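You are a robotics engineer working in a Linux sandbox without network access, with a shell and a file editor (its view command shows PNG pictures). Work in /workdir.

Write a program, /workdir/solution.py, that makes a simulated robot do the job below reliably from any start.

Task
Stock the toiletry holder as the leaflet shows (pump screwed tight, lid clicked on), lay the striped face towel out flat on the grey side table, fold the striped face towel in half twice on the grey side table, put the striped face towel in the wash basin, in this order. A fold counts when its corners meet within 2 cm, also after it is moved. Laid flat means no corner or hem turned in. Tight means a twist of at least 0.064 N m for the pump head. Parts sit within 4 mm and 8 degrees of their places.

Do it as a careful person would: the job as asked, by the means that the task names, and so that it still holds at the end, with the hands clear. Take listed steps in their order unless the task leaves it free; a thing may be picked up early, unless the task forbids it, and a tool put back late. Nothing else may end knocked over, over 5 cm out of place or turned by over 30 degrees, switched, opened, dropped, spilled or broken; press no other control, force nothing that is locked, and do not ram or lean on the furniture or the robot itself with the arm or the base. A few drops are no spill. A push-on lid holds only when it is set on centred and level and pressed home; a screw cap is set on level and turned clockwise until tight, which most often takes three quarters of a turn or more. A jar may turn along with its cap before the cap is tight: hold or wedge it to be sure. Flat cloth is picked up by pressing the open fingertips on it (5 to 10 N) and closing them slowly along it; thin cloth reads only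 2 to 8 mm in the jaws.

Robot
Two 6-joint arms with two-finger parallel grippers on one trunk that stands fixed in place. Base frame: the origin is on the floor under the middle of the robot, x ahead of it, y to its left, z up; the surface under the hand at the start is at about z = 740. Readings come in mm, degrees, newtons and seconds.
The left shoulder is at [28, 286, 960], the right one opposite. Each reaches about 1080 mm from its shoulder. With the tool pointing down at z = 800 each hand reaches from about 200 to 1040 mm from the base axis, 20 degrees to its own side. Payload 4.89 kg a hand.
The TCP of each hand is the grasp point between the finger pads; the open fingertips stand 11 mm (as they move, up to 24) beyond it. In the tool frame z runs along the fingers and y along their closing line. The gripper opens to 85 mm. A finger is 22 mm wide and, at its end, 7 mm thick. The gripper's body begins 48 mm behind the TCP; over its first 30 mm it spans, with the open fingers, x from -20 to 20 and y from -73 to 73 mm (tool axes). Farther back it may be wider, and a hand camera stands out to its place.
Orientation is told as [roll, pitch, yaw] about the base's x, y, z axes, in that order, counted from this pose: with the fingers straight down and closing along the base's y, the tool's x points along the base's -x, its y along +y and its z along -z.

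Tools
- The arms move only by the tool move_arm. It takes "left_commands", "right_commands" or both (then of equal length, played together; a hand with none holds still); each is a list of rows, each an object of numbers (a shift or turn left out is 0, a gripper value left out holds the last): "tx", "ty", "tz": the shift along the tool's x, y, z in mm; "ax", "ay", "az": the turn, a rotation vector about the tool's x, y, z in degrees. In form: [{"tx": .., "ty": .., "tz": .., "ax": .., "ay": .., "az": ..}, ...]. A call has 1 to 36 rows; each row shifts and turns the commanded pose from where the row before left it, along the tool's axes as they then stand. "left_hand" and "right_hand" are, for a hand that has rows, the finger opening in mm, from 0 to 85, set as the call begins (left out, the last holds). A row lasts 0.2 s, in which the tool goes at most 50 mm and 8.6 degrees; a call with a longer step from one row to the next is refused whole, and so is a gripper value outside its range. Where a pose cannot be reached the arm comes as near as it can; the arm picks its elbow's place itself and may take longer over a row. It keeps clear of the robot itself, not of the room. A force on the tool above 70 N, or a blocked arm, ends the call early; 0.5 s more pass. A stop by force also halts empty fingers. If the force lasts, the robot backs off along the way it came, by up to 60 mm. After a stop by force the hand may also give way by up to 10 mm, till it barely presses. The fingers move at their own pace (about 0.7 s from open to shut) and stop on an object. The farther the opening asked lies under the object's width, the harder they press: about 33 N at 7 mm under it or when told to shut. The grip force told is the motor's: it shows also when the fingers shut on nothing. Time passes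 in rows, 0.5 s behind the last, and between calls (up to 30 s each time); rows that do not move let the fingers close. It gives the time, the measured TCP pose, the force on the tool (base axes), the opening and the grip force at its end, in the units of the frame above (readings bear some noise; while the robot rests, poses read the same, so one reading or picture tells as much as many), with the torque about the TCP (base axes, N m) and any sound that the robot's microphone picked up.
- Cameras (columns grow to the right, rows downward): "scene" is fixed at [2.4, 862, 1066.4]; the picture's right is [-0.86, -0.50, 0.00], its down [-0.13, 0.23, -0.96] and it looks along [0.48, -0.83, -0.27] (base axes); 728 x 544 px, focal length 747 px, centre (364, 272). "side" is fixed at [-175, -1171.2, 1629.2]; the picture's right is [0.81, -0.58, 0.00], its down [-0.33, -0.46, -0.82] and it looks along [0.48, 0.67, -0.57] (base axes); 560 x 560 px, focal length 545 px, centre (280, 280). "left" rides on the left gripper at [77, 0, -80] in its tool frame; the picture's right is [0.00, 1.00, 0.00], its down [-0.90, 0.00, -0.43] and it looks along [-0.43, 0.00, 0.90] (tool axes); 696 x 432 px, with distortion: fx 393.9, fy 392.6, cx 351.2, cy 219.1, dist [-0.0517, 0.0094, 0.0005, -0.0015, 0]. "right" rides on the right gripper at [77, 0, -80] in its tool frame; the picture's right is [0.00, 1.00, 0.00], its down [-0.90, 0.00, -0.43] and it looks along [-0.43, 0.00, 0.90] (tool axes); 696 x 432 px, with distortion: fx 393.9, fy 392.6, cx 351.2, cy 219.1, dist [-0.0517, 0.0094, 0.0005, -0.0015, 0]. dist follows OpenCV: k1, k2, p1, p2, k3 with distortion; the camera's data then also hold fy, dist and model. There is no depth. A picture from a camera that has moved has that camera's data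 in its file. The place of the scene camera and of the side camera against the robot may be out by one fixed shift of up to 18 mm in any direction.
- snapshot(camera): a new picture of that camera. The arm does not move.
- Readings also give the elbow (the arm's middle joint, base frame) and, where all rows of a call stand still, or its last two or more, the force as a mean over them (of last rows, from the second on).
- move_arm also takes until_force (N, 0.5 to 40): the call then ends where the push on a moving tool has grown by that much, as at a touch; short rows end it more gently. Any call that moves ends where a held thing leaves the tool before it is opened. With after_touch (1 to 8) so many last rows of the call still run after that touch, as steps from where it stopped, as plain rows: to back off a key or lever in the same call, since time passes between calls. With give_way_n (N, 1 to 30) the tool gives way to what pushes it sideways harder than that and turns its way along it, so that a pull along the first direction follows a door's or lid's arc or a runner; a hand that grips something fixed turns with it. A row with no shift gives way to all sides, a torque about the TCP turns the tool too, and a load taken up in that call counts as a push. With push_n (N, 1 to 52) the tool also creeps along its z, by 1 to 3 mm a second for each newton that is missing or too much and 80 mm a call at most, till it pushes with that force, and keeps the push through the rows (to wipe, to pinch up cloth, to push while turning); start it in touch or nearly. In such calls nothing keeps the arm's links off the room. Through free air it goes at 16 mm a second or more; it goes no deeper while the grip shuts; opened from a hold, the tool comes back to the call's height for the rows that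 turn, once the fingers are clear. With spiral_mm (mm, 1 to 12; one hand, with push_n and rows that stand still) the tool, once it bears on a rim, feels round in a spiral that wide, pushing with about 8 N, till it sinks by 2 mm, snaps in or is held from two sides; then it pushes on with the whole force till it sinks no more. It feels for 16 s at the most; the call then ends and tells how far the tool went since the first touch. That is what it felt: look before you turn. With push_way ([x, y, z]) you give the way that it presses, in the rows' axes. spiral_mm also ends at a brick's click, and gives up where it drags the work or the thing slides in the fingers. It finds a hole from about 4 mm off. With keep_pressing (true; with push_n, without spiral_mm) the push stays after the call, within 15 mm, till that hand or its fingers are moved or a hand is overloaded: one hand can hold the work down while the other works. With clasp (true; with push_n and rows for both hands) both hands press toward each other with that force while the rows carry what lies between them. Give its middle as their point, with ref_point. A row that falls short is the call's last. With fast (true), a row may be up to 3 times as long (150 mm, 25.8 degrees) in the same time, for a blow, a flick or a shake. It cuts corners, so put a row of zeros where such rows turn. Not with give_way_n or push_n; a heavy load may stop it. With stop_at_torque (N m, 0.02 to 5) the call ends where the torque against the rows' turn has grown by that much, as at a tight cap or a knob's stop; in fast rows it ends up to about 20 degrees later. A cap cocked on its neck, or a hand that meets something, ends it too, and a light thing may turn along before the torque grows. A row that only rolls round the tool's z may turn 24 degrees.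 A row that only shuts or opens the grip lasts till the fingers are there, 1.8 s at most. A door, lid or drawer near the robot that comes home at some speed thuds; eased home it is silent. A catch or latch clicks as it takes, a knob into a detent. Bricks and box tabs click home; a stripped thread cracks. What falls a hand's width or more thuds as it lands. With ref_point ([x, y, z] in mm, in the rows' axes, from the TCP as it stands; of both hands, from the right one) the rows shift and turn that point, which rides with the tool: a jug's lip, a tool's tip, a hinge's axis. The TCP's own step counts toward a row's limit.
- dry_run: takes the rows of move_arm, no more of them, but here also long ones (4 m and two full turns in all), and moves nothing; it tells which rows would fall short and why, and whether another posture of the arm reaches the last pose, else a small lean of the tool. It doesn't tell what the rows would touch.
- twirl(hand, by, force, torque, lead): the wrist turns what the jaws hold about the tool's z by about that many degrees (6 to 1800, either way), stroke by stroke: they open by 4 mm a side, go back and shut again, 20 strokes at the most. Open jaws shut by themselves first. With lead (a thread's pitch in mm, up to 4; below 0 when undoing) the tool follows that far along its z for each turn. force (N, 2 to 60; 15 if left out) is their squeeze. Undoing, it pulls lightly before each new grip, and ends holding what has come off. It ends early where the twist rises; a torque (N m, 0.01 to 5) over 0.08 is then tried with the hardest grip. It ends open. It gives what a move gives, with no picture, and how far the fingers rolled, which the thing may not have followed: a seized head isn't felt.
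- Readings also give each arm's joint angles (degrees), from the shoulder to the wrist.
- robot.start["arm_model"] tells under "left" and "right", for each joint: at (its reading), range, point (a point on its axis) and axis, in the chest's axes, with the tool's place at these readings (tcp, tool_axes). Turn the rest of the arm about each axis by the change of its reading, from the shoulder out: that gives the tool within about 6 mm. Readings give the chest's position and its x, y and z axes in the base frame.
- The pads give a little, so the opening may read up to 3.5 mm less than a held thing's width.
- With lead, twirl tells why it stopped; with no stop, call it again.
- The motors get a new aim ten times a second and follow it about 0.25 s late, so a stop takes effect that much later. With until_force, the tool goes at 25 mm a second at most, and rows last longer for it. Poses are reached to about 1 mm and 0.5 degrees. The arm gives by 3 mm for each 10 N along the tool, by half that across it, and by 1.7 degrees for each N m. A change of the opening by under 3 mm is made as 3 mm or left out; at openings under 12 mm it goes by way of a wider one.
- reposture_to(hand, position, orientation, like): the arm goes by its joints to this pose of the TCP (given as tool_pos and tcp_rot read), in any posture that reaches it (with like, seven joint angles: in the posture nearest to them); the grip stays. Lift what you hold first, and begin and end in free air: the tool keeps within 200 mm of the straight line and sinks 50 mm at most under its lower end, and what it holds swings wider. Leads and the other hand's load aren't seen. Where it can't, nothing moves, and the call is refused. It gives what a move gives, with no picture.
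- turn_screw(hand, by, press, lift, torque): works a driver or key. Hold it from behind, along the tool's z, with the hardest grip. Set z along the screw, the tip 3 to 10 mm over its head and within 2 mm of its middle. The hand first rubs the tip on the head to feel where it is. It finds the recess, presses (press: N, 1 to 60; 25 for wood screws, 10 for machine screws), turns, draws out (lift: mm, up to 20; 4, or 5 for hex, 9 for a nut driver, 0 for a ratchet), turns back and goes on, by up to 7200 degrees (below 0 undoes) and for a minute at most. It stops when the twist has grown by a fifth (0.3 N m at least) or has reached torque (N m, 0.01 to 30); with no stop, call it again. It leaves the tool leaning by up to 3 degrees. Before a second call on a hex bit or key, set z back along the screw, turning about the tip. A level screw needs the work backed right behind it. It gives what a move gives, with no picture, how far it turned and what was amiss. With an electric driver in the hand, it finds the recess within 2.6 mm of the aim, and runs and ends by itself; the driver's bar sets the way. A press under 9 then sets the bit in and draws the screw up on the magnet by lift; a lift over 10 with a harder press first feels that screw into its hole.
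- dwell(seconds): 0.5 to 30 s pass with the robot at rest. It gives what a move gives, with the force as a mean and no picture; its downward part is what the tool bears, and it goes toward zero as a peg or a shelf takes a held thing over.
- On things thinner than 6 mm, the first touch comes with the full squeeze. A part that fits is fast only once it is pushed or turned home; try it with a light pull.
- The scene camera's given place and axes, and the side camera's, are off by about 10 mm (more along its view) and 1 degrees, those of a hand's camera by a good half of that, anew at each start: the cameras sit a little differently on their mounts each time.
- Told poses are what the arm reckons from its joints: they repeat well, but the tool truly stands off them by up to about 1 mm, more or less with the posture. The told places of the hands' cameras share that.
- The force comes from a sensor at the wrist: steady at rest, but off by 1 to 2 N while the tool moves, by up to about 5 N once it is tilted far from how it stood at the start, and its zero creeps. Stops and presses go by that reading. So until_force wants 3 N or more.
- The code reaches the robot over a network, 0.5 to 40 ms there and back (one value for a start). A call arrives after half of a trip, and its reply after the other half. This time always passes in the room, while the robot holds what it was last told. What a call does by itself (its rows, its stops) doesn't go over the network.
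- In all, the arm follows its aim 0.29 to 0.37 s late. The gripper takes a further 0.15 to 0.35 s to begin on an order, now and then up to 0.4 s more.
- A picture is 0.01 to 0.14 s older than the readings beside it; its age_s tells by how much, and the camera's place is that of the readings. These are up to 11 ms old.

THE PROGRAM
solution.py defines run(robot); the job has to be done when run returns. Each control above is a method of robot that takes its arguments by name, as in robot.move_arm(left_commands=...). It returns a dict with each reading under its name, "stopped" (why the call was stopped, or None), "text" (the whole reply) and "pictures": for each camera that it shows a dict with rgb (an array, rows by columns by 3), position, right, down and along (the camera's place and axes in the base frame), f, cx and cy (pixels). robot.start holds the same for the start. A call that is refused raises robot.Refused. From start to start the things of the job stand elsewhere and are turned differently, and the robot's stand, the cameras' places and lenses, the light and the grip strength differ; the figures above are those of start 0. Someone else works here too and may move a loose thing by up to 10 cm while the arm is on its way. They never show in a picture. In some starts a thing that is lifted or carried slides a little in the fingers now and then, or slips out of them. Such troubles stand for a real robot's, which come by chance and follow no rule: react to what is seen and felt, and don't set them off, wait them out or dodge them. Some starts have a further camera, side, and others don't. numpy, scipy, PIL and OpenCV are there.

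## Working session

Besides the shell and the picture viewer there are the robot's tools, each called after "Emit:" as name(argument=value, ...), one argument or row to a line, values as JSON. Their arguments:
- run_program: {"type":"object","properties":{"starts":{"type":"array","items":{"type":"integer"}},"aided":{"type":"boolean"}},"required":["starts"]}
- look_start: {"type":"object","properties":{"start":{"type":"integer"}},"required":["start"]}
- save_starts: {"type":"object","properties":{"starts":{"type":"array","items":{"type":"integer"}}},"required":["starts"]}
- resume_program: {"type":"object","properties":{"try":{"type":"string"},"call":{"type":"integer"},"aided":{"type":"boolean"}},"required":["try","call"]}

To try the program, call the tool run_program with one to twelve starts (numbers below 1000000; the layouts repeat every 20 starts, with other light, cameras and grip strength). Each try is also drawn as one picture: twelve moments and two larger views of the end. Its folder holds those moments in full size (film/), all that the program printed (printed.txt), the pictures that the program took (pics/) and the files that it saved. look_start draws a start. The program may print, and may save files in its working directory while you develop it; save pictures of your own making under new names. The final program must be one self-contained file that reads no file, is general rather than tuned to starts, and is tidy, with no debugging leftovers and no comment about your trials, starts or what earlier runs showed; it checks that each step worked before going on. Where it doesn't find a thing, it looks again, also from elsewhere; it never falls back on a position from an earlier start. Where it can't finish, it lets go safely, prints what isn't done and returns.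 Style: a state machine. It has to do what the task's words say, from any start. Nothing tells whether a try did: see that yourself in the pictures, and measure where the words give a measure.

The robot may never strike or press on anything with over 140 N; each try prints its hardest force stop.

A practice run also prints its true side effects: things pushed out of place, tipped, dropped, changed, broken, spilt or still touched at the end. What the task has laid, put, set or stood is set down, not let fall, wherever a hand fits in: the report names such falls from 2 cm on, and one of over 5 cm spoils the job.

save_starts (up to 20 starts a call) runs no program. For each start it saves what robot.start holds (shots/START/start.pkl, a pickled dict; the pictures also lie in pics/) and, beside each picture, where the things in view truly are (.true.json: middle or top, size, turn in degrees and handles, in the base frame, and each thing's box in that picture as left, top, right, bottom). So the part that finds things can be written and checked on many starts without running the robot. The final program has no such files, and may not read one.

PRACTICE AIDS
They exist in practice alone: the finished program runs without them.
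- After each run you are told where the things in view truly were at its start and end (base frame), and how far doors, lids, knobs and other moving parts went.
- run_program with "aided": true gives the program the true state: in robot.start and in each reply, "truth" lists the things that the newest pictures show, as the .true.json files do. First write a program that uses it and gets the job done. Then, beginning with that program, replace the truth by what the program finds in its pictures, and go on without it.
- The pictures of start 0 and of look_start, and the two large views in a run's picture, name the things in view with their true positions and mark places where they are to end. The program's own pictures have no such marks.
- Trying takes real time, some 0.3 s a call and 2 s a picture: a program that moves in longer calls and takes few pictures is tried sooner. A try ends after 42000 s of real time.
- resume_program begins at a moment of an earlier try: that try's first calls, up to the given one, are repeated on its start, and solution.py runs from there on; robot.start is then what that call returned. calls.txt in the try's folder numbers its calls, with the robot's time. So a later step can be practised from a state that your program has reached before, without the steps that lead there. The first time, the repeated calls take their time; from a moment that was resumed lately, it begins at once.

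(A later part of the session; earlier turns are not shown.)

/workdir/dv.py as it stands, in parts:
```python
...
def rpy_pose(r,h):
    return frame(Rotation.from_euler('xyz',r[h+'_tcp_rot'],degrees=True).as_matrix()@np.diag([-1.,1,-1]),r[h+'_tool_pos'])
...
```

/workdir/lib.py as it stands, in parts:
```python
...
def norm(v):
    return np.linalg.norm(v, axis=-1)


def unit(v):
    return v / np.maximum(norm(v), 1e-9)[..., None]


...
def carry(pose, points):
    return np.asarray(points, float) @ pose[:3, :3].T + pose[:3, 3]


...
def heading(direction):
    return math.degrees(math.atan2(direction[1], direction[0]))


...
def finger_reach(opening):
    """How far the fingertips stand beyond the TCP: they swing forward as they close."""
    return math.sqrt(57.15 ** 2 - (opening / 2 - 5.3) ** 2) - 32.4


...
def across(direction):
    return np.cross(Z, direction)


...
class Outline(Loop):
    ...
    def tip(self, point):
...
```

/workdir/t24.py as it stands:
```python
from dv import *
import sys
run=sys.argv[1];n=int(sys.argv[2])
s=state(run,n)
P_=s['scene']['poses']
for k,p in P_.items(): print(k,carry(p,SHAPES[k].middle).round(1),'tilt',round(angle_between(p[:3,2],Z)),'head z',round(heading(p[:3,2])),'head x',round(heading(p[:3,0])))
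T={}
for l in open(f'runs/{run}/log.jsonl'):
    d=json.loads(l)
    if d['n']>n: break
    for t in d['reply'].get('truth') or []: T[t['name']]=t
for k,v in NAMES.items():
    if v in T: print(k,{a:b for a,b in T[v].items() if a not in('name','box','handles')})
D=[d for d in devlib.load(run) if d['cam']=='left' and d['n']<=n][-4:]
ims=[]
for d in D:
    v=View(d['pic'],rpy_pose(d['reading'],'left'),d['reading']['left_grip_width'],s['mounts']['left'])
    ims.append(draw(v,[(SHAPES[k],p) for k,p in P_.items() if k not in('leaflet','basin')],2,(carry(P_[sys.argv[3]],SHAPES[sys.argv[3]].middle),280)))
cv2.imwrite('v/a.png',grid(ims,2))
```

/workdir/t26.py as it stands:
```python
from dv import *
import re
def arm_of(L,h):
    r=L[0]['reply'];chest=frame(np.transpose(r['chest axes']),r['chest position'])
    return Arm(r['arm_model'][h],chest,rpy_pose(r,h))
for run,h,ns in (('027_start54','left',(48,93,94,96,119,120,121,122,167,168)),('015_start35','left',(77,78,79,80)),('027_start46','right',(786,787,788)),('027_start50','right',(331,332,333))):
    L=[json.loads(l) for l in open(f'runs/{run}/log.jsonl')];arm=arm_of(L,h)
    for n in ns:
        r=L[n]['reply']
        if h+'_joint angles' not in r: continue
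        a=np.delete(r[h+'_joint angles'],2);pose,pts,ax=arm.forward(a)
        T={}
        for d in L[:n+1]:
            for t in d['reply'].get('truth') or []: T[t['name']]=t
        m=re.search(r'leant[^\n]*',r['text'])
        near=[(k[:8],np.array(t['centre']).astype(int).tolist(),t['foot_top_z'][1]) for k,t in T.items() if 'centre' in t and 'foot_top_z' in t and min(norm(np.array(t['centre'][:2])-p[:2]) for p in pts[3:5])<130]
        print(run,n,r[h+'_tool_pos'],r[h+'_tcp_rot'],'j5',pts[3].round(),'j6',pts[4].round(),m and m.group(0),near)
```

```bash
cd /workdir && ls x0*.py; sed -n 1,80p x026.py 2>/dev/null; for d in runs/026_start*; do echo "--- $d"; grep -E "VAR|variant|>> " $d/notes.txt | cut -c1-160 | head -12; done | head -120
```

```text
x023.py
--- runs/026_start0
  >> lay (626,-10,3) (446,-375,3) (445,-347,9) (355,34,8) spread 419
  >> lay (353,36,6) (307,-370,3) (574,-407,3) (625,6,3) spread 495
  >> fold_long (372,40,5) (316,-369,3) (317,-360,15) (379,44,16) spread 418
  >> fold_short w 30.4 mid [371  27 753] -tip [-60  44 -85] | [ -3  -2 -10] [-2 -5 12] [2 4 2] [ 3  3 -3] spread 10
  >> pinched    w 9.2 mid [380  15 772] -tip [-7  3 24] | [ -1  -3 -16] [-4 -3 16] [-1  2  8] [ 6  4 -6] spread 12
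  >> hanging    w 8.8 mid [ 434  -69 1060] -tip [-4 -2 24] | [ -4  -1 -16] [-2 -6 15] [0 1 8] [ 6  5 -6] spread 14
  >> down       w 8.8 mid [391   1 780] -tip [-4 -2 25] | [ -4  -1 -16] [-2 -6 15] [0 1 8] [ 5  5 -6] spread 13
  >> stow       w 40.0 mid [373  20 753] -tip [ -23   16 -121] | [ -1  -8 -10] [-2 -2 13] [0 6 1] [ 2  4 -5] spread 14
  >> pinched    w 9.2 mid [383  12 765] -tip [-5  3 17] | [ -3  -6 -15] [-3  0 23] [ 2  2 -2] [ 3  4 -7] spread 11
  >> hanging    w 8.5 mid [ 451  -60 1054] -tip [-2  0 18] | [ -5  -3 -14] [ 1 -3 22] [ 2  3 -2] [ 3  4 -6] spread 11
  >> down       w 8.5 mid [ 529 -388  778] -tip [ 1  2 18] | [ -1   4 -14] [-6  3 22] [ 3 -3 -2] [ 5 -5 -6] spread 14
  >> stow       w 40.3 mid [ 546 -369  756] -tip [  19   19 -121] | [-8  0 -9] [-2  4 13] [ 7 -2  1] [ 4 -3 -4] spread 15
--- runs/026_start1
  >> lay (626,109,38) (507,-194,8) (559,-290,7) (621,-24,276) spread 405
  >> trail (621,111,3) (501,-212,7) (588,-274,6) (352,59,12) spread 408
  >> lay (567,6,3) (449,-391,4) (264,-297,7) (299,54,11) spread 470
  >> lay (313,67,5) (312,-344,9) (584,-345,3) (587,72,3) spread 499
  >> fold_long (324,68,4) (324,-344,10) (325,-332,19) (329,74,15) spread 418
  >> fold_short w 29.6 mid [328  54 751] -tip [-65  32 -88] | [-2 -6 -8] [-1  0  9] [1 4 3] [ 2  2 -3] spread 9
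  >> pinched    w 10.4 mid [342  40 768] -tip [-7  5 19] | [ -1  -7 -15] [-6  5 31] [ 4  2 -4] [  3   0 -12] spread 13
  >> hanging    w 9.2 mid [ 408  -37 1055] -tip [-4  2 20] | [ -3  -4 -16] [-2  0 32] [ 4  3 -4] [  2   1 -12] spread 10
  >> down       w 9.2 mid [342  36 771] -tip [-7  7 19] | [ -2  -7 -15] [-8  7 30] [ 4  1 -4] [  4  -2 -12] spread 15
  >> stow       w 40.4 mid [326  54 747] -tip [ -14   16 -115] | [  0 -17  -4] [-4 12  5] [2 7 0] [ 3 -1 -2] spread 29
  >> pinched    w 0.0 mid [326  54 747] -tip [-15   5 -22] | [  0 -17  -4] [-4 12  5] [2 7 0] [ 3 -1 -2] spread 29
  >> pinched    w 8.0 mid [334  49 762] -tip [-8 -1 13] | [ -6  -9 -10] [ 2  5 12] [2 3 2] [ 2  1 -4] spread 17
--- runs/026_start10
  >> lay (679,205,3) (676,-208,12) (409,-204,15) (403,197,9) spread 490
  >> fold_long (417,205,15) (422,-198,19) (424,-208,9) (412,200,8) spread 413
  >> fold_short w 30.0 mid [414 190 752] -tip [-67  34 -85] | [ 2  2 -3] [0 4 3] [ 0 -3  8] [-3 -3 -7] spread 8
  >> pinched    w 10.8 mid [430 178 768] -tip [-6  5 19] | [  3   0 -10] [ 2  1 -2] [-4  2 22] [ -2  -4 -12] spread 7
  >> hanging    w 10.4 mid [ 494  100 1054] -tip [-3  2 20] | [  2   2 -10] [ 2  2 -1] [ 0  0 24] [ -4  -2 -12] spread 7
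  >> down       w 10.4 mid [442 178 776] -tip [-3  3 21] | [  3   2 -10] [ 2  2 -1] [-1  0 24] [ -3  -2 -12] spread 7
  >> stow       w 40.5 mid [416 202 751] -tip [ -29   28 -123] | [ 1 -3 -2] [4 7 1] [ 0 -1  8] [-4 -2 -8] spread 12
  >> pinched    w 11.2 mid [430 190 766] -tip [-8  4 18] | [ 0 -2 -8] [ 6  2 -6] [-4  6 30] [ -2  -6 -16] spread 11
  >> hanging    w 10.8 mid [ 496  114 1054] -tip [-6  1 20] | [ 0 -2 -9] [ 4  4 -6] [ 0  2 31] [ -4  -4 -16] spread 11
  >> down       w 10.4 mid [ 636 -246  779] -tip [ 2  5 20] | [ 1 -2 -9] [ 4 -6 -5] [-3  6 31] [ -2   2 -16] spread 14
  >> stow       w 40.5 mid [ 661 -219  756] -tip [  27   31 -123] | [-5 -2 -2] [ 6 -6 -2] [-2  2  6] [ 2  7 -2] spread 14
--- runs/026_start11
  >> lay (520,79,3) (474,-84,5) (540,-162,158) (354,81,5) spread 306
  >> trail (531,37,3) (444,-119,5) (353,-307,14) (362,73,3) spread 387
  >> trail (407,-17,3) (537,-185,3) (491,-278,30) (353,102,8) spread 404
  >> lay (506,-61,3) (372,-289,8) (522,-210,3) (272,84,8) spread 386
  >> lay (520,-103,3) (478,-234,8) (366,-191,21) (319,-103,21) spread 206
  >> lay (322,46,5) (634,7,5) (572,-264,3) (273,-193,7) spread 413
--- runs/026_start14
  >> lay (734,145,3) (717,-268,4) (452,-252,15) (461,150,9) spread 490
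  >> fold_long (472,158,13) (466,-251,23) (464,-258,7) (466,150,8) spread 416
  >> fold_short w 30.0 mid [470 144 752] -tip [-64  38 -86] | [ 2  3 -3] [2 6 2] [ 1 -3  8] [-5 -5 -8] spread 13
  >> pinched    w 10.0 mid [486 129 770] -tip [-9  0 21] | [ 3  2 -8] [ 4  4 -2] [-3 -1 22] [ -5  -5 -12] spread 13
  >> hanging    w 9.6 mid [ 547   47 1053] -tip [-7 -3 22] | [ 2  3 -9] [ 4  4 -2] [ 0 -4 24] [ -6  -4 -13] spread 13
  >> down       w 9.2 mid [490 119 777] -tip [-7 -2 22] | [ 3  3 -9] [ 4  4 -2] [-1 -3 23] [ -6  -3 -13] spread 12
  >> stow       w 40.0 mid [464 145 751] -tip [ -32   24 -123] | [ 0 -4 -2] [4 8 1] [-1  0 10] [-2 -4 -8] spread 13
  >> pinched    w 10.8 mid [481 131 766] -tip [-9 -1 17] | [ -2  -4 -10] [ 7  5 -3] [ 1  7 30] [ -7  -8 -17] spread 19
  >> hanging    w 10.4 mid [ 551   59 1050] -tip [-7 -2 19] | [ -3  -3 -10] [ 7  5 -4] [ 4  5 30] [ -8  -7 -16] spread 19
  >> down       w 9.6 mid [ 654 -263  778] -tip [ 0  7 19] | [ -1   2 -10] [  5 -10  -4] [ 1  0 30] [ -5   8 -16] spread 21
  >> stow       w 39.6 mid [ 678 -238  754] -tip [  25   32 -124] | [-4 -1 -2] [ 6 -7  1] [-2  2  9] [ 0  7 -7] spread 16
--- runs/026_start15
  >> lay (631,113,3) (625,-301,15) (356,-298,14) (356,108,10) spread 495
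  >> fold_long (373,115,15) (372,-290,12) (375,-301,11) (370,108,8) spread 416
  >> fold_short w 30.4 mid [370  99 752] -tip [-65  36 -87] | [ 2  4 -2] [0 1 2] [ 0 -4  8] [ 0 -2 -8] spread 8
  >> pinched    w 12.5 mid [390  78 758] -tip [-4  5 10] | [ 4  2 -4] [0 1 2] [-4 -1  8] [ 0 -1 -6] spread 9
  >> hanging    w 11.9 mid [ 454    2 1046] -tip [-3  4 11] | [ 3  2 -4] [0 0 2] [-3 -2  8] [ 0  0 -6] spread 8
  >> down       w 11.9 mid [394  81 766] -tip [-3  4 11] | [ 4  2 -4] [0 0 3] [-3 -2  8] [ 0 -1 -6] spread 8
  >> stow       w 49.9 mid [365 110 751] -tip [ -31   34 -124] | [ 1  3 -3] [7 3 3] [-2 -3  5] [-6 -3 -6] spread 14
  >> pinched    w 13.3 mid [385  89 759] -tip [ 1 11 11] | [ 3  1 -5] [3 6 6] [-3 -2  5] [-3 -5 -5] spread 13
  >> hanging    w 12.8 mid [ 450   15 1048] -tip [ 2 10 12] | [ 2  1 -6] [4 5 6] [-2 -3  6] [-4 -4 -6] spread 11
  >> down       w 12.5 mid [ 621 -378  772] -tip [10 -5 12] | [ 1 -2 -5] [ 5 -4  7] [-3  3  5] [-4  4 -6] spread 12
  >> stow       w 50.5 mid [ 655 -345  753] -tip [  47   28 -124] | [ 2  1 -1] [  1 -11   5] [-3  5  3] [ 0  6 -6] spread 17
--- runs/026_start18
  >> lay (581,105,3) (564,-311,4) (299,-296,22) (306,101,10) spread 490
  >> fold_long (320,113,14) (313,-298,24) (309,-305,10) (316,104,9) spread 418
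  >> fold_short w 30.4 mid [317  95 752] -tip [-65  36 -86] | [ 1  2 -4] [3 8 2] [ 0 -2  8] [-3 -7 -8] spread 16
  >> pinched    w 9.2 mid [330  83 770] -tip [-9  0 21] | [  2   0 -10] [ 5  4 -2] [-2 -1 22] [ -4  -4 -12] spread 12
  >> hanging    w 8.4 mid [ 395    3 1055] -tip [-6 -2 21] | [ 1  2 -9] [ 4  5 -2] [ 0 -3 22] [ -6  -3 -11] spread 13
  >> down       w 8.4 mid [332  73 777] -tip [-6 -2 21] | [ 2  2 -9] [ 4  4 -2] [ 0 -3 23] [ -6  -2 -11] spread 12
  >> stow       w 40.4 mid [309  99 750] -tip [ -28   26 -124] | [ 2  1 -3] [ 2 10  1] [-3 -1  9] [-1 -9 -7] spread 19
  >> pinched    w 9.2 mid [318  94 759] -tip [-20  -5  10] | [10 -6 -3] [16  6  2] [ 8 -6 13] [-34   6 -12] spread 49
  >> hanging (421,47,299) (427,60,305) (419,47,317) (350,155,107) spread 129
  >> down (502,-348,26) (510,-361,33) (504,-342,55) (479,-485,7) spread 145
  >> stow (519,-323,14) (523,-323,26) (507,-318,43) (479,-485,7) spread 169
--- runs/026_start2
  >> lay (313,-168,11) (595,-219,9) (566,55,3) (325,41,5) spread 375
  >> lay (403,61,3) (283,-243,15) (527,-131,3) (320,217,3) spread 461
  >> trail (456,17,3) (494,-81,3) (386,-253,24) (600,81,3) spread 397
  >> lay (602,143,4) (563,-273,3) (297,-245,4) (327,150,9) spread 494
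  >> lay (325,157,5) (324,-248,17) (592,-261,7) (599,156,3) spread 496
  >> fold_long (341,158,5) (338,-250,14) (333,-245,19) (344,163,16) spread 413
  >> fold_short w 30.3 mid [341 146 752] -tip [-65  34 -86] | [ 2 -2 -8] [ 0 -4  8] [-4  4  2] [ 3  4 -2] spread 9
  >> pinched    w 10.0 mid [349 139 766] -tip [-5  4 17] | [  1  -2 -13] [-5 -1 15] [-1  0  3] [ 4  3 -6] spread 10
  >> hanging    w 8.9 mid [ 414   62 1052] -tip [-2  1 18] | [ -1   0 -14] [-3 -4 16] [0 0 4] [ 3  4 -6] spread 9
  >> down       w 8.9 mid [362 123 774] -tip [-2  2 18] | [  0   0 -14] [-3 -3 16] [0 0 4] [ 4  4 -6] spread 10
  >> stow       w 40.0 mid [348 140 752] -tip [ -14   19 -121] | [ 0 -6 -8] [-1  0  8] [-1  4  2] [ 2  0 -2] spread 10
  >> pinched    w 10.0 mid [354 131 768] -tip [-7  4 20] | [  0  -3 -14] [-6 -1 18] [2 2 0] [ 4  3 -4] spread 12
--- runs/026_start3
  >> lay (398,95,11) (591,-225,9) (378,-378,9) (607,-55,3) spread 473
  >> lay (396,7,3) (412,-324,10) (688,-331,3) (650,85,3) spread 473
  >> lay (688,60,3) (680,-356,3) (406,-348,7) (417,62,7) spread 496
  >> fold_long (432,67,14) (425,-339,19) (421,-350,5) (431,63,7) spread 417
  >> fold_short w 30.5 mid [433  53 752] -tip [-62  38 -86] | [-1  3 -4] [3 2 2] [-1 -3 10] [-1 -1 -8] spread 6
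  >> pinched    w 10.8 mid [447  39 771] -tip [-3  6 22] | [  0  -1 -10] [5 5 0] [-3 -1 24] [ -1  -3 -15] spread 10
  >> hanging    w 9.7 mid [ 512  -40 1058] -tip [ 0  3 22] | [ -2   0 -10] [4 4 0] [ 0 -4 24] [ -2   0 -15] spread 10
  >> down       w 9.7 mid [446  28 779] -tip [ 0  3 22] | [ -1   1 -10] [5 4 0] [-2 -5 24] [ -3   0 -14] spread 11
  >> stow       w 39.7 mid [420  60 767] -tip [ -26   36 -104] | [-6  4 -6] [4 8 3] [ 0 -2 14] [  2 -10 -11] spread 17
  >> pinched    w 11.9 mid [432  53 784] -tip [-3  8 34] | [ -3  -2 -10] [ 5  8 12] [ 3 -2 14] [ -5  -5 -17] spread 16
  >> hanging    w 11.1 mid [ 495  -28 1072] -tip [ 1  3 35] | [ -4   0 -10] [ 6  6 12] [ 4 -4 14] [ -7  -2 -16] spread 16
  >> down       w 11.1 mid [ 597 -367  793] -tip [ 3 -1 35] | [ 1  2 -9] [ 5 -5 12] [-6 -1 13] [ -1   5 -15] spread 12
--- runs/026_start4
  >> lay (733,93,3) (729,-321,4) (459,-322,10) (457,84,10) spread 497
  >> fold_long (474,90,15) (476,-314,22) (473,-319,9) (472,88,9) spread 409
  >> fold_short w 29.9 mid [476  76 752] -tip [-64  36 -87] | [ 0  2 -3] [2 2 3] [ 2 -4  8] [-4  0 -9] spread 7
  >> pinched    w 28.3 mid [494  57 754] -tip [-5 14 10] | [ 2  0 -4] [2 2 4] [-4 -1 10] [  2  -1 -10] spread 7
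  >> hanging    w 14.3 mid [ 560  -30 1036] -tip [ 0  7 12] | [ 2  0 -4] [2 2 3] [-4 -2 10] [ 0  0 -9] spread 6
  >> down       w 14.3 mid [497  60 768] -tip [ 0  8 12] | [ 1  1 -4] [2 1 3] [-4 -2  9] [ 0  0 -9] spread 7
  >> stow       w 50.4 mid [466  94 751] -tip [ -29   41 -123] | [ 0  2 -2] [10  2  3] [ 0 -4  6] [-10   0  -7] spread 19
  >> pinched    w 25.2 mid [484  81 767] -tip [-1 19 22] | [  2  -2 -16] [ 0 10  6] [-2 -1 30] [ -2  -7 -20] spread 17
  >> hanging    w 13.5 mid [ 556   -2 1052] -tip [ 6 13 29] | [  0  -1 -22] [ 4  8 20] [ 2 -1 28] [ -6  -5 -26] spread 16
  >> down       w 13.5 mid [ 546 -479  790] -tip [-14   9  29] | [  1  -2 -22] [-7  8 20] [-1  4 28] [  6  -9 -26] spread 21
  >> stow       w 50.4 mid [ 513 -514  755] -tip [ -46  -28 -124] | [ 3 -9 -2] [-3 17  3] [1 7 6] [  0 -16  -7] spread 33
--- runs/026_start5
```

```bash
cd /workdir && export OMP_NUM_THREADS=1 OPENBLAS_NUM_THREADS=1 && cat > t30.py <<'E'
from dv import *
import glob,re
for run in sorted(glob.glob('runs/026_*')+glob.glob('runs/027_*')):
    L=[json.loads(l) for l in open(run+'/log.jsonl')]
    def cor(d):
        t=[t for t in d['reply'].get('truth') or [] if t['name']=='striped face towel']
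        return np.array(t[0]['own_corners']) if t else None
    for i,d in enumerate(L):
        a=d['args']
        if a.get('right_hand')==0 and a.get('push_n',0)>=10 and 'left_commands' not in a:
            p=L[i-1]['reply'];c=cor(L[i-1])
            if c is None or max(norm(x[:2]-y[:2]) for x in c for y in c)>40: continue
            w=p['right_grip_width'];T=rpy_pose(p,'right');tip=carry(T,(0,0,finger_reach(w)))
            y=unit(T[:3,1]*(1,1,0));y=y*np.sign((tip-c.mean(0))@y)
            c=c[np.argsort(c[:,2])]
            c2=cor(L[i+2]) if i+2<len(L) else None
            print(run[5:],i,'open',round(w),'in',((tip-c)@y).round(),'side',((tip-c)@across(y)).round(),'z',(c[:,2]-740).round(),'tipz',round(tip[2]-740,1),'F',round(p['right_ft_force'][2],1),'head',round(heading(y)),'-> w',d['reply']['right_grip_width'],'grip',d['reply']['right_grip_force'])
E
python t30.py; grep -A3 -E "^  clear 4|^  clear 5" runs/027_start{40,41,44,46,50,51,55,58,59}/notes.txt | grep hover
```

```text
026_start0 130 open 60 in [19. 19. 20. 13.] side [8. 0. 1. 8.] z [ 4. 11. 17. 26.] tipz 6.5 F 3.5 head -56 -> w 9.2 grip 30.4
026_start0 144 open 60 in [11. 17. 19. 12.] side [ 7. -3. -4.  4.] z [ 3. 11. 16. 30.] tipz 6.4 F 5.4 head -47 -> w 9.2 grip 32.6
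026_start1 148 open 72 in [22. 26. 27. 26.] side [ 7.  0. -1.  2.] z [ 3.  9. 14. 20.] tipz 7.2 F 4.4 head -49 -> w 10.4 grip 37.1
026_start1 163 open 72 in [ 0.  9. 15. 23.] side [19.  6.  0.  1.] z [ 3.  5.  7. 12.] tipz 40.1 F 8.5 head -43 -> w 0.0 grip 31.5
026_start1 175 open 72 in [ 1. 10. 16. 23.] side [17.  4. -1. -2.] z [ 3.  7. 11. 17.] tipz 7.3 F 5.0 head -44 -> w 8.0 grip 34.2
026_start10 109 open 73 in [23. 24. 26. 20.] side [8. 1. 1. 5.] z [ 7. 11. 17. 22.] tipz 6.3 F 10.6 head -50 -> w 10.8 grip 40.0
026_start10 123 open 74 in [25. 22. 27. 22.] side [ 9.  7. -2.  6.] z [ 3.  9. 13. 19.] tipz 6.3 F 11.2 head -50 -> w 11.2 grip 41.0
026_start14 109 open 74 in [24. 26. 28. 20.] side [14.  4.  3.  9.] z [ 9. 13. 19. 25.] tipz 5.7 F 9.8 head -53 -> w 10.0 grip 35.7
026_start14 123 open 73 in [25. 24. 29. 25.] side [12. 11. -2.  7.] z [ 3.  9. 13. 22.] tipz 6.4 F 8.8 head -47 -> w 10.8 grip 43.7
026_start15 109 open 86 in [32. 35. 33. 29.] side [ 2. -3.  0.  3.] z [ 3.  9. 14. 20.] tipz 7.0 F 6.9 head -50 -> w 12.5 grip 37.4
026_start15 123 open 86 in [37. 36. 32. 34.] side [ -2. -11. -15.  -5.] z [ 5.  8. 14. 16.] tipz 7.0 F 9.6 head -48 -> w 13.3 grip 37.1
026_start18 109 open 74 in [18. 22. 25. 16.] side [14.  6.  1.  9.] z [ 8. 13. 19. 25.] tipz 6.2 F 9.5 head -51 -> w 9.2 grip 30.4
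026_start18 123 open 74 in [24. 26. 27. 27.] side [19.  8.  0. 11.] z [ 3.  8. 13. 22.] tipz 6.1 F 10.5 head -23 -> w 9.2 grip 31.5
026_start2 186 open 61 in [11. 14. 18.  9.] side [ 2. -3.  2.  4.] z [ 4. 11. 17. 21.] tipz 7.3 F 5.3 head -50 -> w 10.0 grip 26.6
026_start2 200 open 60 in [14. 16. 19. 15.] side [ 4. -1. -1.  2.] z [ 5. 12. 18. 25.] tipz 7.2 F 5.7 head -50 -> w 10.0 grip 25.0
026_start3 164 open 73 in [26. 27. 24. 20.] side [ 1. -2. -4.  2.] z [ 4. 10. 16. 27.] tipz 7.0 F 5.6 head -52 -> w 10.8 grip 32.2
026_start3 178 open 73 in [11. 25. 21. 11.] side [ 6.  5. -5.  2.] z [14. 24. 33. 43.] tipz 7.4 F 6.6 head -52 -> w 11.9 grip 30.4
026_start4 113 open 86 in [36. 36. 34. 29.] side [-1. -4. -7. -2.] z [ 4.  9. 15. 20.] tipz 6.5 F 11.6 head -52 -> w 28.3 grip 11.4
026_start4 127 open 86 in [36. 30. 25. 24.] side [ -2. -11. -18.  -6.] z [ 4.  9. 14. 18.] tipz 6.4 F 12.5 head -50 -> w 25.2 grip 11.3
026_start5 109 open 73 in [26. 28. 28. 24.] side [9. 3. 1. 4.] z [ 4.  9. 15. 24.] tipz 5.9 F 6.0 head -52 -> w 10.0 grip 30.1
026_start5 124 open 73 in [18. 24. 25. 21.] side [10. 11. -2.  1.] z [ 5. 12. 15. 40.] tipz 6.9 F 4.6 head -52 -> w 12.5 grip 35.0
027_start40 321 open 61 in [18. 16. 12.  7.] side [-3. -6.  1.  3.] z [10. 15. 24. 32.] tipz 6.9 F 6.3 head -51 -> w 10.4 grip 20.9
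027_start40 337 open 50 in [103. 105. 100.  98.] side [72. 73. 81. 86.] z [ 8. 14. 20. 26.] tipz 16.8 F 6.2 head -180 -> w 10.0 grip 22.0
027_start40 794 open 60 in [19. 20. 19. 18.] side [ 6. -0. -1.  6.] z [ 5. 11. 17. 23.] tipz 6.9 F 6.0 head -48 -> w 10.7 grip 21.2
027_start41 360 open 61 in [19. 17. 19. 14.] side [-3. -6. -3. -3.] z [ 6. 11. 17. 23.] tipz 7.4 F 8.2 head -45 -> w 10.4 grip 22.5
027_start41 376 open 50 in [114. 114. 115. 114.] side [62. 60. 64. 68.] z [ 7. 13. 18. 22.] tipz 17.6 F 6.6 head 180 -> w 10.4 grip 22.6
027_start44 336 open 61 in [17. 20. 13.  8.] side [ 6. -1.  6.  9.] z [ 7. 12. 17. 22.] tipz 7.8 F 6.4 head -52 -> w 10.3 grip 19.4
027_start46 342 open 61 in [13. 16. 21. 14.] side [8. 2. 1. 6.] z [ 3. 10. 16. 21.] tipz 7.2 F 8.8 head -50 -> w 8.0 grip 26.5
027_start46 812 open 61 in [ 8. 16. 19. 11.] side [ 7.  2. -0.  7.] z [ 4. 11. 17. 28.] tipz 7.3 F 6.7 head -50 -> w 8.0 grip 26.7
027_start50 357 open 61 in [14. 16. 20. 13.] side [15.  5.  0.  7.] z [ 8. 12. 18. 28.] tipz 5.8 F 11.0 head -52 -> w 8.8 grip 34.7
027_start50 373 open 50 in [83. 91. 98. 88.] side [73. 68. 62. 67.] z [ 8. 13. 19. 27.] tipz 16.2 F 7.2 head 0 -> w 13.2 grip 41.7
027_start51 355 open 60 in [17. 18. 20. 12.] side [ 4.  0. -0.  7.] z [ 4. 10. 16. 21.] tipz 6.1 F 7.3 head -51 -> w 9.0 grip 28.8
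027_start55 356 open 60 in [22. 22. 17. 15.] side [ -3.  -8. -15.  -3.] z [ 7. 12. 18. 18.] tipz 7.4 F 3.6 head -54 -> w 8.4 grip 38.0
027_start58 355 open 62 in [15. 15. 18. 13.] side [10.  1. -1.  1.] z [ 7. 10. 15. 22.] tipz 6.7 F 12.3 head -37 -> w 8.8 grip 35.7
027_start59 340 open 60 in [18. 19. 20. 16.] side [ 5. -0.  1.  2.] z [ 5. 10. 15. 23.] tipz 6.9 F 5.0 head -50 -> w 8.3 grip 31.6
runs/027_start40/notes.txt-  hover right [-0.1 -3.3]
runs/027_start40/notes.txt-  hover right [ 8.5 -0.6]
runs/027_start41/notes.txt-  hover right [-2.4 -2.7]
runs/027_start44/notes.txt-  hover right [1.8 0.5]
runs/027_start46/notes.txt-  hover right [4.2 0.2]
runs/027_start46/notes.txt-  hover right [ 4.4 -0.2]
runs/027_start50/notes.txt-  hover right [ 4.7 -1.8]
runs/027_start51/notes.txt-  hover right [ 2.8 -2. ]
runs/027_start55/notes.txt-  hover right [-3.3 -5.9]
runs/027_start58/notes.txt-  hover right [ 1.3 -0.1]
runs/027_start59/notes.txt-  hover right [ 2.6 -1.7]
```

```bash
cd /workdir && export OMP_NUM_THREADS=1 OPENBLAS_NUM_THREADS=1 && python - <<'E'
import json
for run in ('027_start44','027_start59'):
    L=[json.loads(l) for l in open(f'runs/{run}/log.jsonl')]
    T={}
    for d in L:
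        for t in d['reply'].get('truth') or []: T[t['name']]=t
    for k in ('striped face towel','toiletry holder','pump head','spout lid','soap dish'): print({a:b for a,b in T[k].items() if a not in('box',)})
E
python t26.py; ls runs/027_start44 | head -80 | tr '\n' ' '
```

```text
{'name': 'striped face towel', 'centre': [649.0, -417.0, 756.0], 'corners': [[547.0, -355.0, 755.0], [552.0, -492.0, 755.0], [756.0, -484.0, 747.0], [755.0, -355.0, 757.0]], 'top_z': 775.0, 'own_corners': [[755.0, -355.0, 757.0], [744.0, -353.0, 762.0], [737.0, -349.0, 767.0], [744.0, -353.0, 750.0]], 'lies_open': 0.26}
{'name': 'toiletry holder', 'centre': [653.0, 242.0, 764.0], 'size': [220.0, 96.0, 35.0], 'yaw': 85.0, 'tilt': 2, 'foot_top_z': [743.0, 785.0]}
{'name': 'pump head', 'centre': [650.0, 165.0, 825.0], 'size': [29.0, 36.0, 69.0], 'yaw': 178.0, 'tilt': 2, 'foot_top_z': [790.0, 861.0]}
{'name': 'spout lid', 'centre': [662.0, 314.0, 833.0], 'size': [55.0, 55.0, 30.0], 'yaw': 166.0, 'tilt': 2, 'foot_top_z': [817.0, 849.0]}
{'name': 'soap dish', 'centre': [653.0, 238.0, 764.0], 'size': [52.0, 80.0, 18.0], 'yaw': -95.0, 'tilt': 2, 'foot_top_z': [753.0, 775.0]}
{'name': 'striped face towel', 'centre': [533.0, -303.0, 757.0], 'corners': [[431.0, -231.0, 759.0], [440.0, -378.0, 761.0], [635.0, -367.0, 747.0], [624.0, -231.0, 768.0]], 'top_z': 775.0, 'own_corners': [[621.0, -238.0, 755.0], [626.0, -235.0, 761.0], [624.0, -231.0, 768.0], [625.0, -236.0, 750.0]], 'lies_open': 0.26}
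{'name': 'toiletry holder', 'centre': [648.0, 343.0, 762.0], 'size': [220.0, 96.0, 35.0], 'yaw': -104.0, 'tilt': 2, 'foot_top_z': [743.0, 782.0]}
{'name': 'pump head', 'centre': [669.0, 424.0, 825.0], 'size': [29.0, 36.0, 69.0], 'yaw': -166.0, 'tilt': 2, 'foot_top_z': [790.0, 860.0]}
{'name': 'spout lid', 'centre': [635.0, 271.0, 830.0], 'size': [55.0, 55.0, 30.0], 'yaw': -128.0, 'tilt': 2, 'foot_top_z': [814.0, 847.0]}
{'name': 'soap dish', 'centre': [649.0, 349.0, 763.0], 'size': [52.0, 80.0, 18.0], 'yaw': 76.0, 'tilt': 2, 'foot_top_z': [752.0, 773.0]}
027_start54 48 [646.8, 227.0, 876.2] [1.6, -65.6, 10.5] j5 [421. 315. 887.] j6 [388. 192. 887.] leant on something, up to 78 N [('soap dis', [523, 303, 755], 764.0), ('sipping ', [417, 265, 781], 816.0), ('spout li', [416, 384, 761], 776.0)]
027_start54 93 [644.5, 225.6, 857.8] [2.9, -65.2, 7.0] j5 [417. 322. 870.] j6 [386. 199. 870.] leant on something, up to 55 N [('soap dis', [523, 303, 755], 764.0), ('sipping ', [417, 266, 781], 817.0), ('spout li', [416, 384, 761], 776.0)]
027_start54 94 [646.1, 226.0, 860.1] [2.5, -65.7, 7.4] j5 [418. 322. 869.] j6 [387. 198. 869.] leant on something, up to 81 N [('soap dis', [523, 303, 755], 764.0), ('sipping ', [418, 265, 780], 816.0), ('spout li', [416, 384, 761], 776.0)]
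027_start54 96 [647.6, 226.3, 918.1] [2.3, -66.0, 7.7] j5 [419. 321. 927.] j6 [387. 198. 927.] leant on something, up to 45 N [('soap dis', [523, 303, 755], 764.0), ('sipping ', [419, 264, 781], 816.0), ('spout li', [416, 384, 761], 776.0)]
027_start54 119 [643.5, 227.8, 856.0] [2.1, -65.3, -2.1] j5 [402. 359. 866.] j6 [382. 233. 866.] None [('sipping ', [419, 264, 781], 816.0), ('spout li', [416, 384, 761], 776.0)]
027_start54 120 [633.7, 225.4, 859.4] [2.2, -65.5, -2.3] j5 [393. 357. 869.] j6 [372. 232. 869.] leant on something, up to 73 N [('sipping ', [419, 265, 781], 816.0), ('spout li', [416, 384, 761], 776.0)]
027_start54 121 [636.9, 228.8, 849.1] [3.1, -67.4, -6.5] j5 [392. 372. 849.] j6 [376. 246. 850.] leant on something, up to 67 N [('guest so', [459, 478, 757], 768.0), ('sipping ', [426, 261, 781], 816.0), ('spout li', [417, 384, 761], 776.0)]
027_start54 122 [639.2, 229.4, 905.9] [2.8, -66.8, -6.2] j5 [393. 373. 910.] j6 [378. 247. 910.] leant on something, up to 29 N [('guest so', [459, 478, 757], 768.0), ('sipping ', [427, 261, 781], 816.0), ('spout li', [417, 384, 761], 776.0)]
027_start54 167 [643.0, 227.1, 846.0] [2.2, -65.2, 0.3] j5 [405. 350. 858.] j6 [382. 225. 858.] None [('soap dis', [524, 303, 755], 764.0), ('sipping ', [427, 261, 781], 816.0), ('spout li', [417, 384, 761], 776.0)]
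027_start54 168 [644.8, 235.8, 846.0] [1.5, -64.6, -29.3] j5 [384. 456. 864.] j6 [401. 330. 864.] leant on something, up to 9 N [('soap dis', [524, 303, 755], 764.0), ('guest so', [459, 478, 757], 768.0), ('sipping ', [426, 262, 781], 816.0), ('spout li', [417, 384, 761], 776.0)]
015_start35 77 [573.5, 357.1, 858.7] [-0.3, -65.7, 41.3] j5 [374. 349. 878.] j6 [348. 225. 878.] None [('soap dis', [440, 195, 755], 764.0), ('guest so', [307, 362, 757], 768.0), ('sipping ', [338, 190, 781], 816.0), ('spout li', [325, 271, 761], 776.0), ('pump sta', [440, 281, 771], 796.0), ('toiletry', [460, 275, 743], 746.0)]
015_start35 78 [573.0, 361.7, 866.4] [0.3, -65.7, 40.9] j5 [373. 353. 885.] j6 [349. 228. 885.] leant on something, up to 78 N [('soap dis', [440, 195, 755], 764.0), ('guest so', [307, 362, 757], 768.0), ('sipping ', [338, 190, 781], 816.0), ('spout li', [325, 271, 761], 776.0), ('pump sta', [440, 281, 771], 796.0), ('toiletry', [460, 275, 743], 746.0)]
015_start35 79 [572.7, 366.4, 868.1] [-0.5, -65.9, 41.6] j5 [372. 357. 885.] j6 [349. 232. 885.] leant on something, up to 73 N [('soap dis', [440, 195, 755], 764.0), ('guest so', [307, 362, 757], 768.0), ('sipping ', [338, 190, 781], 816.0), ('spout li', [325, 271, 761], 776.0), ('pump sta', [440, 281, 771], 796.0), ('toiletry', [460, 275, 743], 746.0)]
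015_start35 80 [572.4, 367.0, 928.0] [-0.3, -65.9, 41.4] j5 [371. 357. 945.] j6 [348. 232. 945.] None [('soap dis', [440, 195, 755], 764.0), ('guest so', [307, 362, 757], 768.0), ('sipping ', [338, 190, 781], 816.0), ('spout li', [325, 271, 761], 776.0), ('pump sta', [440, 281, 771], 796.0), ('toiletry', [460, 275, 743], 746.0)]
027_start46 786 [468.4, 178.9, 861.6] [-19.9, 0.0, -0.4] j5 [ 503.  105. 1116.] j6 [ 406.  188. 1116.] None []
027_start46 787 [469.0, 178.9, 862.2] [-19.9, 0.0, -0.4] j5 [ 503.  106. 1117.] j6 [ 407.  189. 1117.] leant on something, up to 7 N []
027_start46 788 [468.3, 178.9, 959.9] [-19.8, 0.0, -0.4] j5 [ 502.  105. 1215.] j6 [ 406.  188. 1215.] leant on something, up to 8 N []
027_start50 331 [480.2, 181.8, 860.7] [-20.1, -0.6, -1.1] j5 [ 512.  109. 1114.] j6 [ 416.  193. 1114.] None []
027_start50 332 [480.9, 181.4, 861.1] [-20.1, -0.6, -1.2] j5 [ 512.  109. 1115.] j6 [ 416.  193. 1115.] leant on something, up to 8 N []
027_start50 333 [480.5, 182.1, 959.4] [-20.1, -0.6, -1.1] j5 [ 512.  110. 1212.] j6 [ 417.  193. 1212.] leant on something, up to 26 N []
calls.txt film film.png log.jsonl notes.txt pics printed.txt solution.py state_000_map_table.pkl state_018_take.pkl state_024_bring.pkl state_027_seat.pkl state_030_survey.pkl state_039_take.pkl state_045_bring.pkl state_048_seat.pkl state_052_survey.pkl state_061_screw.pkl state_084_survey.pkl state_093_take.pkl state_099_put_aside.pkl state_105_survey.pkl state_114_take.pkl state_120_bring.pkl state_123_seat.pkl state_126_survey.pkl state_135_take.pkl state_141_recover.pkl state_143_survey.pkl state_152_take.pkl state_158_bring.pkl state_161_seat.pkl state_164_survey.pkl state_173_take.pkl state_179_bring.pkl state_182_seat.pkl state_185_survey.pkl state_194_take.pkl state_200_bring.pkl state_203_seat.pkl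 state_206_survey.pkl state_215_press.pkl state_221_survey.pkl state_230_map_towel.pkl state_241_make_room.pkl state_251_make_room.pkl state_257_spread.pkl state_267_lay.pkl state_276_spread.pkl state_281_fold_long.pkl state_294_fold_short.pkl state_310_return_basin.pkl state_321_return_basin.pkl state_327_stow.pkl state_341_finish.pkl 
```

```bash
cd /workdir && grep -nE "^==|find|misfit|!!|plan|shift" runs/027_start54/notes.txt | sed -n 1,140p | cut -c1-130 | awk 'NR>28' | tr '\n' '|' | cut -c1-6000; echo; cat t25.py
```

```text
79:!! the pump does not go into its seat|80:== recover pump 95 166.0|81:== survey pump 101 178.3|89:== take pump 110 187.1|90:plan pump 10.7 True 29 49 43 65|93:== bring pump 116 199.1|96:== seat pump 119 207.0|105:!! the pump does not go into its seat|106:== recover pump 121 227.3|107:== survey pump 127 239.3|115:== take pump 136 248.2|116:shift pump 2.9 6 [614.75 456.57 765.57] 45|117:plan pump 12.7 False 6 26 19 19|120:== put_aside pump 142 261.5|123:== survey pump 148 270.4|131:== take pump 157 279.1|132:plan pump 8.4 True 29 49 44 65|135:== bring pump 163 288.9|139:== seat pump 166 296.4|142:== survey pump 170 302.8|149:== screw pump 179 311.8|157:== survey pump 202 369.1|164:== take dish 211 377.6|165:plan dish 1.1 True 80 85 1 1|168:== bring dish 217 387.1|169:!! the hand was stopped: stopped in row 17 (left hand): the held thing left the tool; the commanded pose is now the measured o|170:== recover dish 218 390.9|171:== survey dish 220 393.0|177:  find dish 0.22|179:  find dish 0.22|181:  find dish 0.26|183:  find dish 0.33|185:  find dish 0.05|187:!! not found: dish|188:== recover dish 261 445.5|189:== survey dish 261 445.5|195:  find dish 0.37|196:== take dish 269 455.5|197:plan dish 1.0 True 80 85 7 1|200:!! the fingers did not close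 on the dish as planned|201:== recover dish 274 465.0|202:== survey dish 276 467.6|209:  find dish 0.2|211:  find dish 0.22|213:  find dish 0.34|215:  find dish 0.49|216:== take dish 309 509.1|217:!! there is no way to take the dish|218:== recover dish 309 509.1|219:== survey dish 309 509.1|226:== take dish 317 520.5|227:!! there is no way to take the dish|228:== recover dish 317 520.5|229:== survey dish 317 520.5|236:  find dish 0.22|238:  find dish 0.17|240:  find dish 0.26|242:  find dish 0.26|244:  find dish 0.11|246:  misfit dish [-4.  -2.2 -4.5] 15.4|247:== take dish 357 574.4|248:!! there is no way to take the dish|249:== recover dish 357 574.4|250:== survey dish 357 574.4|257:  find dish 0.17|259:  find dish 0.2|261:  find dish 0.42|262:== take dish 381 606.2|263:plan dish 3.7 True 80 85 8 9|266:!! the fingers did not close on the dish as planned|267:== recover dish 386 618.8|268:== survey dish 388 621.1|275:  find dish 0.21|277:  find dish 0.21|279:  misfit dish [ 3.5  2.2 -6.4] 6.8|280:== take dish 405 641.5|281:!! there is no way to take the dish|282:== recover dish 405 641.5|283:== survey dish 405 641.5|290:  find dish 0.19|292:  find dish 0.21|294:  find dish 0.29|296:  find dish 0.16|298:  find dish 0.06|300:!! not found: dish|301:== recover dish 445 695.9|302:== survey dish 445 695.9|308:  find dish 0.1|310:  find dish 0.22|312:  find dish -1.0|314:  find dish 0.36|315:== take dish 477 737.2|316:!! there is no way to take the dish|317:== recover dish 477 737.2|318:== survey dish 477 737.2|325:  find dish 0.24|327:  find dish 0.2|329:  find dish 0.63|330:== take dish 501 771.1|331:!! there is no way to take the dish|332:== recover dish 501 771.1|333:== survey dish 501 771.1|340:  find dish 0.34|342:  find dish 0.23|344:  find dish -1.0|346:  find dish 0.13|348: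  find dish 0.06|350:  misfit dish [-1.2  0.6 -2.3] 10.8|351:== take dish 541 825.7|352:!! there is no way to take the dish|353:== recover dish 541 825.7|354:== survey dish 541 825.7|

# truth vs belief at each state
from dv import *
import sys
run=sys.argv[1];a=int(sys.argv[2]);b=int(sys.argv[3]);names=sys.argv[4:]
L=[json.loads(l) for l in open(f'runs/{run}/log.jsonl')]
for f in sorted(glob.glob(f'runs/{run}/state_*.pkl')):
    n=int(f.split('state_')[1].split('_')[0])
    if not a<=n<=b: continue
    s=pickle.load(open(f,'rb'));T={}
    for d in L[:n+1]:
        for t in d['reply'].get('truth') or []: T[t['name']]=t
    out=[]
    for k in names:
        p=s['scene']['poses'].get(k);t=T.get(NAMES[k])
        out.append(f"{k} T{np.array(t['centre']).astype(int)} y{t['yaw']:.0f} t{t['tilt']} B"+('-' if p is None else f"{(carry(p,SHAPES[k].middle)-t['centre']).round(1)} t{angle_between(p[:3,2],Z):.0f}"))
    if s['job'].get('holding'):
        k=s['job']['part'];t=T[NAMES[k]];p=rpy_pose(s['readings'],'left')@inverse(s['job']['grasp'][1][1])
        out.append(f"HELD {(carry(p,SHAPES[k].middle)-t['centre']).round(1)} t{angle_between(p[:3,2],Z):.0f}")
    print(n,s['state'],' | '.join(out))
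```

```bash
cd /workdir && export OMP_NUM_THREADS=1 OPENBLAS_NUM_THREADS=1 && python t25.py 027_start54 211 560 dish holder | cut -c1-170; python t24.py 027_start54 269 holder | head -12
```

```text
211 take dish T[524 303 755] y11 t0 B[0.2 0.5 0.2] t1 | holder T[692 305 762] y67 t1 B[ 0.1  0.1 -1.1] t1
217 bring dish T[524 304 810] y11 t0 B- | holder T[692 305 762] y67 t1 B[ 0.1  0.1 -1.1] t1 | HELD [-0.2 -0.5  0.7] t1
218 recover dish T[662 299 768] y-92 t1 B- | holder T[692 305 762] y67 t1 B[ 0.1  0.1 -1.1] t1 | HELD [14.3  0.5 18.5] t1
220 survey dish T[662 299 768] y-92 t1 B- | holder T[692 305 762] y67 t1 B[ 0.1  0.1 -1.1] t1
261 recover dish T[662 299 768] y-92 t1 B- | holder T[692 305 762] y67 t1 B[ 0.3 -0.1 -1.5] t1
261 survey dish T[662 299 768] y-92 t1 B- | holder T[692 305 762] y67 t1 B[ 0.3 -0.1 -1.5] t1
269 take dish T[662 299 768] y-92 t1 B[-1.   0.4  1. ] t7 | holder T[692 305 762] y67 t1 B[ 0.2 -0.  -1. ] t1
274 recover dish T[666 298 768] y-92 t5 B[-5.   1.4  1. ] t7 | holder T[692 305 762] y67 t1 B[ 0.2 -0.  -1. ] t1
276 survey dish T[667 297 768] y-92 t1 B[-6.   2.4  1. ] t7 | holder T[692 305 762] y67 t1 B[ 0.2 -0.  -1. ] t1
309 recover dish T[667 297 768] y-92 t1 B[ 178.1 -158.9  -12.5] t18 | holder T[692 305 762] y67 t1 B[ 0.2 -0.  -1.1] t1
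309 survey dish T[667 297 768] y-92 t1 B[ 178.1 -158.9  -12.5] t18 | holder T[692 305 762] y67 t1 B[ 0.2 -0.  -1.1] t1
309 take dish T[667 297 768] y-92 t1 B[ 178.1 -158.9  -12.5] t18 | holder T[692 305 762] y67 t1 B[ 0.2 -0.  -1.1] t1
317 recover dish T[667 297 768] y-92 t1 B[ 182.6 -159.   -16.9] t21 | holder T[692 305 762] y67 t1 B[ 0.4  0.  -1.9] t1
317 survey dish T[667 297 768] y-92 t1 B[ 182.6 -159.   -16.9] t21 | holder T[692 305 762] y67 t1 B[ 0.4  0.  -1.9] t1
317 take dish T[667 297 768] y-92 t1 B[ 182.6 -159.   -16.9] t21 | holder T[692 305 762] y67 t1 B[ 0.4  0.  -1.9] t1
357 recover dish T[667 297 768] y-92 t1 B[ 23.2   1.2 -12.8] t14 | holder T[692 305 762] y67 t1 B[ 0.4  0.1 -1.9] t1
357 survey dish T[667 297 768] y-92 t1 B[ 23.2   1.2 -12.8] t14 | holder T[692 305 762] y67 t1 B[ 0.4  0.1 -1.9] t1
357 take dish T[667 297 768] y-92 t1 B[ 23.2   1.2 -12.8] t14 | holder T[692 305 762] y67 t1 B[ 0.4  0.1 -1.9] t1
381 take dish T[667 297 768] y-92 t1 B[-2.3 -1.7  3.8] t15 | holder T[692 305 762] y67 t1 B[ 0.4  0.1 -1.5] t1
386 recover dish T[671 296 768] y-93 t1 B[-6.3 -0.7  3.8] t15 | holder T[692 305 762] y67 t1 B[ 0.4  0.1 -1.5] t1
388 survey dish T[671 296 768] y-93 t1 B[-6.3 -0.7  3.8] t15 | holder T[692 305 762] y67 t1 B[ 0.4  0.1 -1.5] t1
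405 recover dish T[671 296 768] y-93 t1 B[ 17.7   9.  -14. ] t6 | holder T[692 305 762] y67 t1 B[ 0.2 -0.1 -1.5] t1
405 survey dish T[671 296 768] y-93 t1 B[ 17.7   9.  -14. ] t6 | holder T[692 305 762] y67 t1 B[ 0.2 -0.1 -1.5] t1
405 take dish T[671 296 768] y-93 t1 B[ 17.7   9.  -14. ] t6 | holder T[692 305 762] y67 t1 B[ 0.2 -0.1 -1.5] t1
445 recover dish T[671 296 768] y-93 t1 B- | holder T[692 305 762] y67 t1 B[ 0.4 -0.1 -1.6] t1
445 survey dish T[671 296 768] y-93 t1 B- | holder T[692 305 762] y67 t1 B[ 0.4 -0.1 -1.6] t1
477 recover dish T[671 296 768] y-93 t1 B[ 186.1 -167.1  -25.4] t27 | holder T[692 305 762] y67 t1 B[ 0.2 -0.2 -1. ] t1
477 survey dish T[671 296 768] y-93 t1 B[ 186.1 -167.1  -25.4] t27 | holder T[692 305 762] y67 t1 B[ 0.2 -0.2 -1. ] t1
477 take dish T[671 296 768] y-93 t1 B[ 186.1 -167.1  -25.4] t27 | holder T[692 305 762] y67 t1 B[ 0.2 -0.2 -1. ] t1
501 recover dish T[671 296 768] y-93 t1 B[ 193.5 -199.9  -18.6] t8 | holder T[692 305 762] y67 t1 B[ 0.2 -0.  -1.5] t1
501 survey dish T[671 296 768] y-93 t1 B[ 193.5 -199.9  -18.6] t8 | holder T[692 305 762] y67 t1 B[ 0.2 -0.  -1.5] t1
501 take dish T[671 296 768] y-93 t1 B[ 193.5 -199.9  -18.6] t8 | holder T[692 305 762] y67 t1 B[ 0.2 -0.  -1.5] t1
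541 recover dish T[671 296 768] y-93 t1 B[ 17.3   4.6 -10.3] t8 | holder T[692 305 762] y67 t1 B[ 0.4  0.  -1.8] t1
541 survey dish T[671 296 768] y-93 t1 B[ 17.3   4.6 -10.3] t8 | holder T[692 305 762] y67 t1 B[ 0.4  0.  -1.8] t1
541 take dish T[671 296 768] y-93 t1 B[ 17.3   4.6 -10.3] t8 | holder T[692 305 762] y67 t1 B[ 0.4  0.  -1.8] t1
leaflet [900.9  26.3 857.3] tilt 18 head z 1 head x 1
holder [692.2 305.  761. ] tilt 1 head z -82 head x 67
beaker [426.8 262.7 780.4] tilt 0 head z 21 head x -11
soap [458.9 477.9 756.8] tilt 3 head z 101 head x -93
lid [417.9 383.8 761.7] tilt 2 head z 2 head x -87
stand [540.  381.2 771. ] tilt 0 head z -38 head x 0
bottle [661.3 231.1 792. ] tilt 1 head z -83 head x 68
pump [661.1 226.4 822. ] tilt 1 head z -83 head x 9
dish [661.  299.4 769. ] tilt 7 head z 177 head x 88
holder {'centre': [692.0, 305.0, 762.0], 'size': [220.0, 96.0, 35.0], 'yaw': 67.0, 'tilt': 1, 'foot_top_z': [741.0, 782.0]}
bottle {'centre': [661.0, 230.0, 793.0], 'size': [40.0, 40.0, 83.0], 'yaw': -25.0, 'tilt': 1, 'foot_top_z': [751.0, 835.0]}
pump {'centre': [662.0, 226.0, 823.0], 'size': [29.0, 36.0, 69.0], 'yaw': 9.0, 'tilt': 1, 'foot_top_z': [788.0, 857.0]}
```

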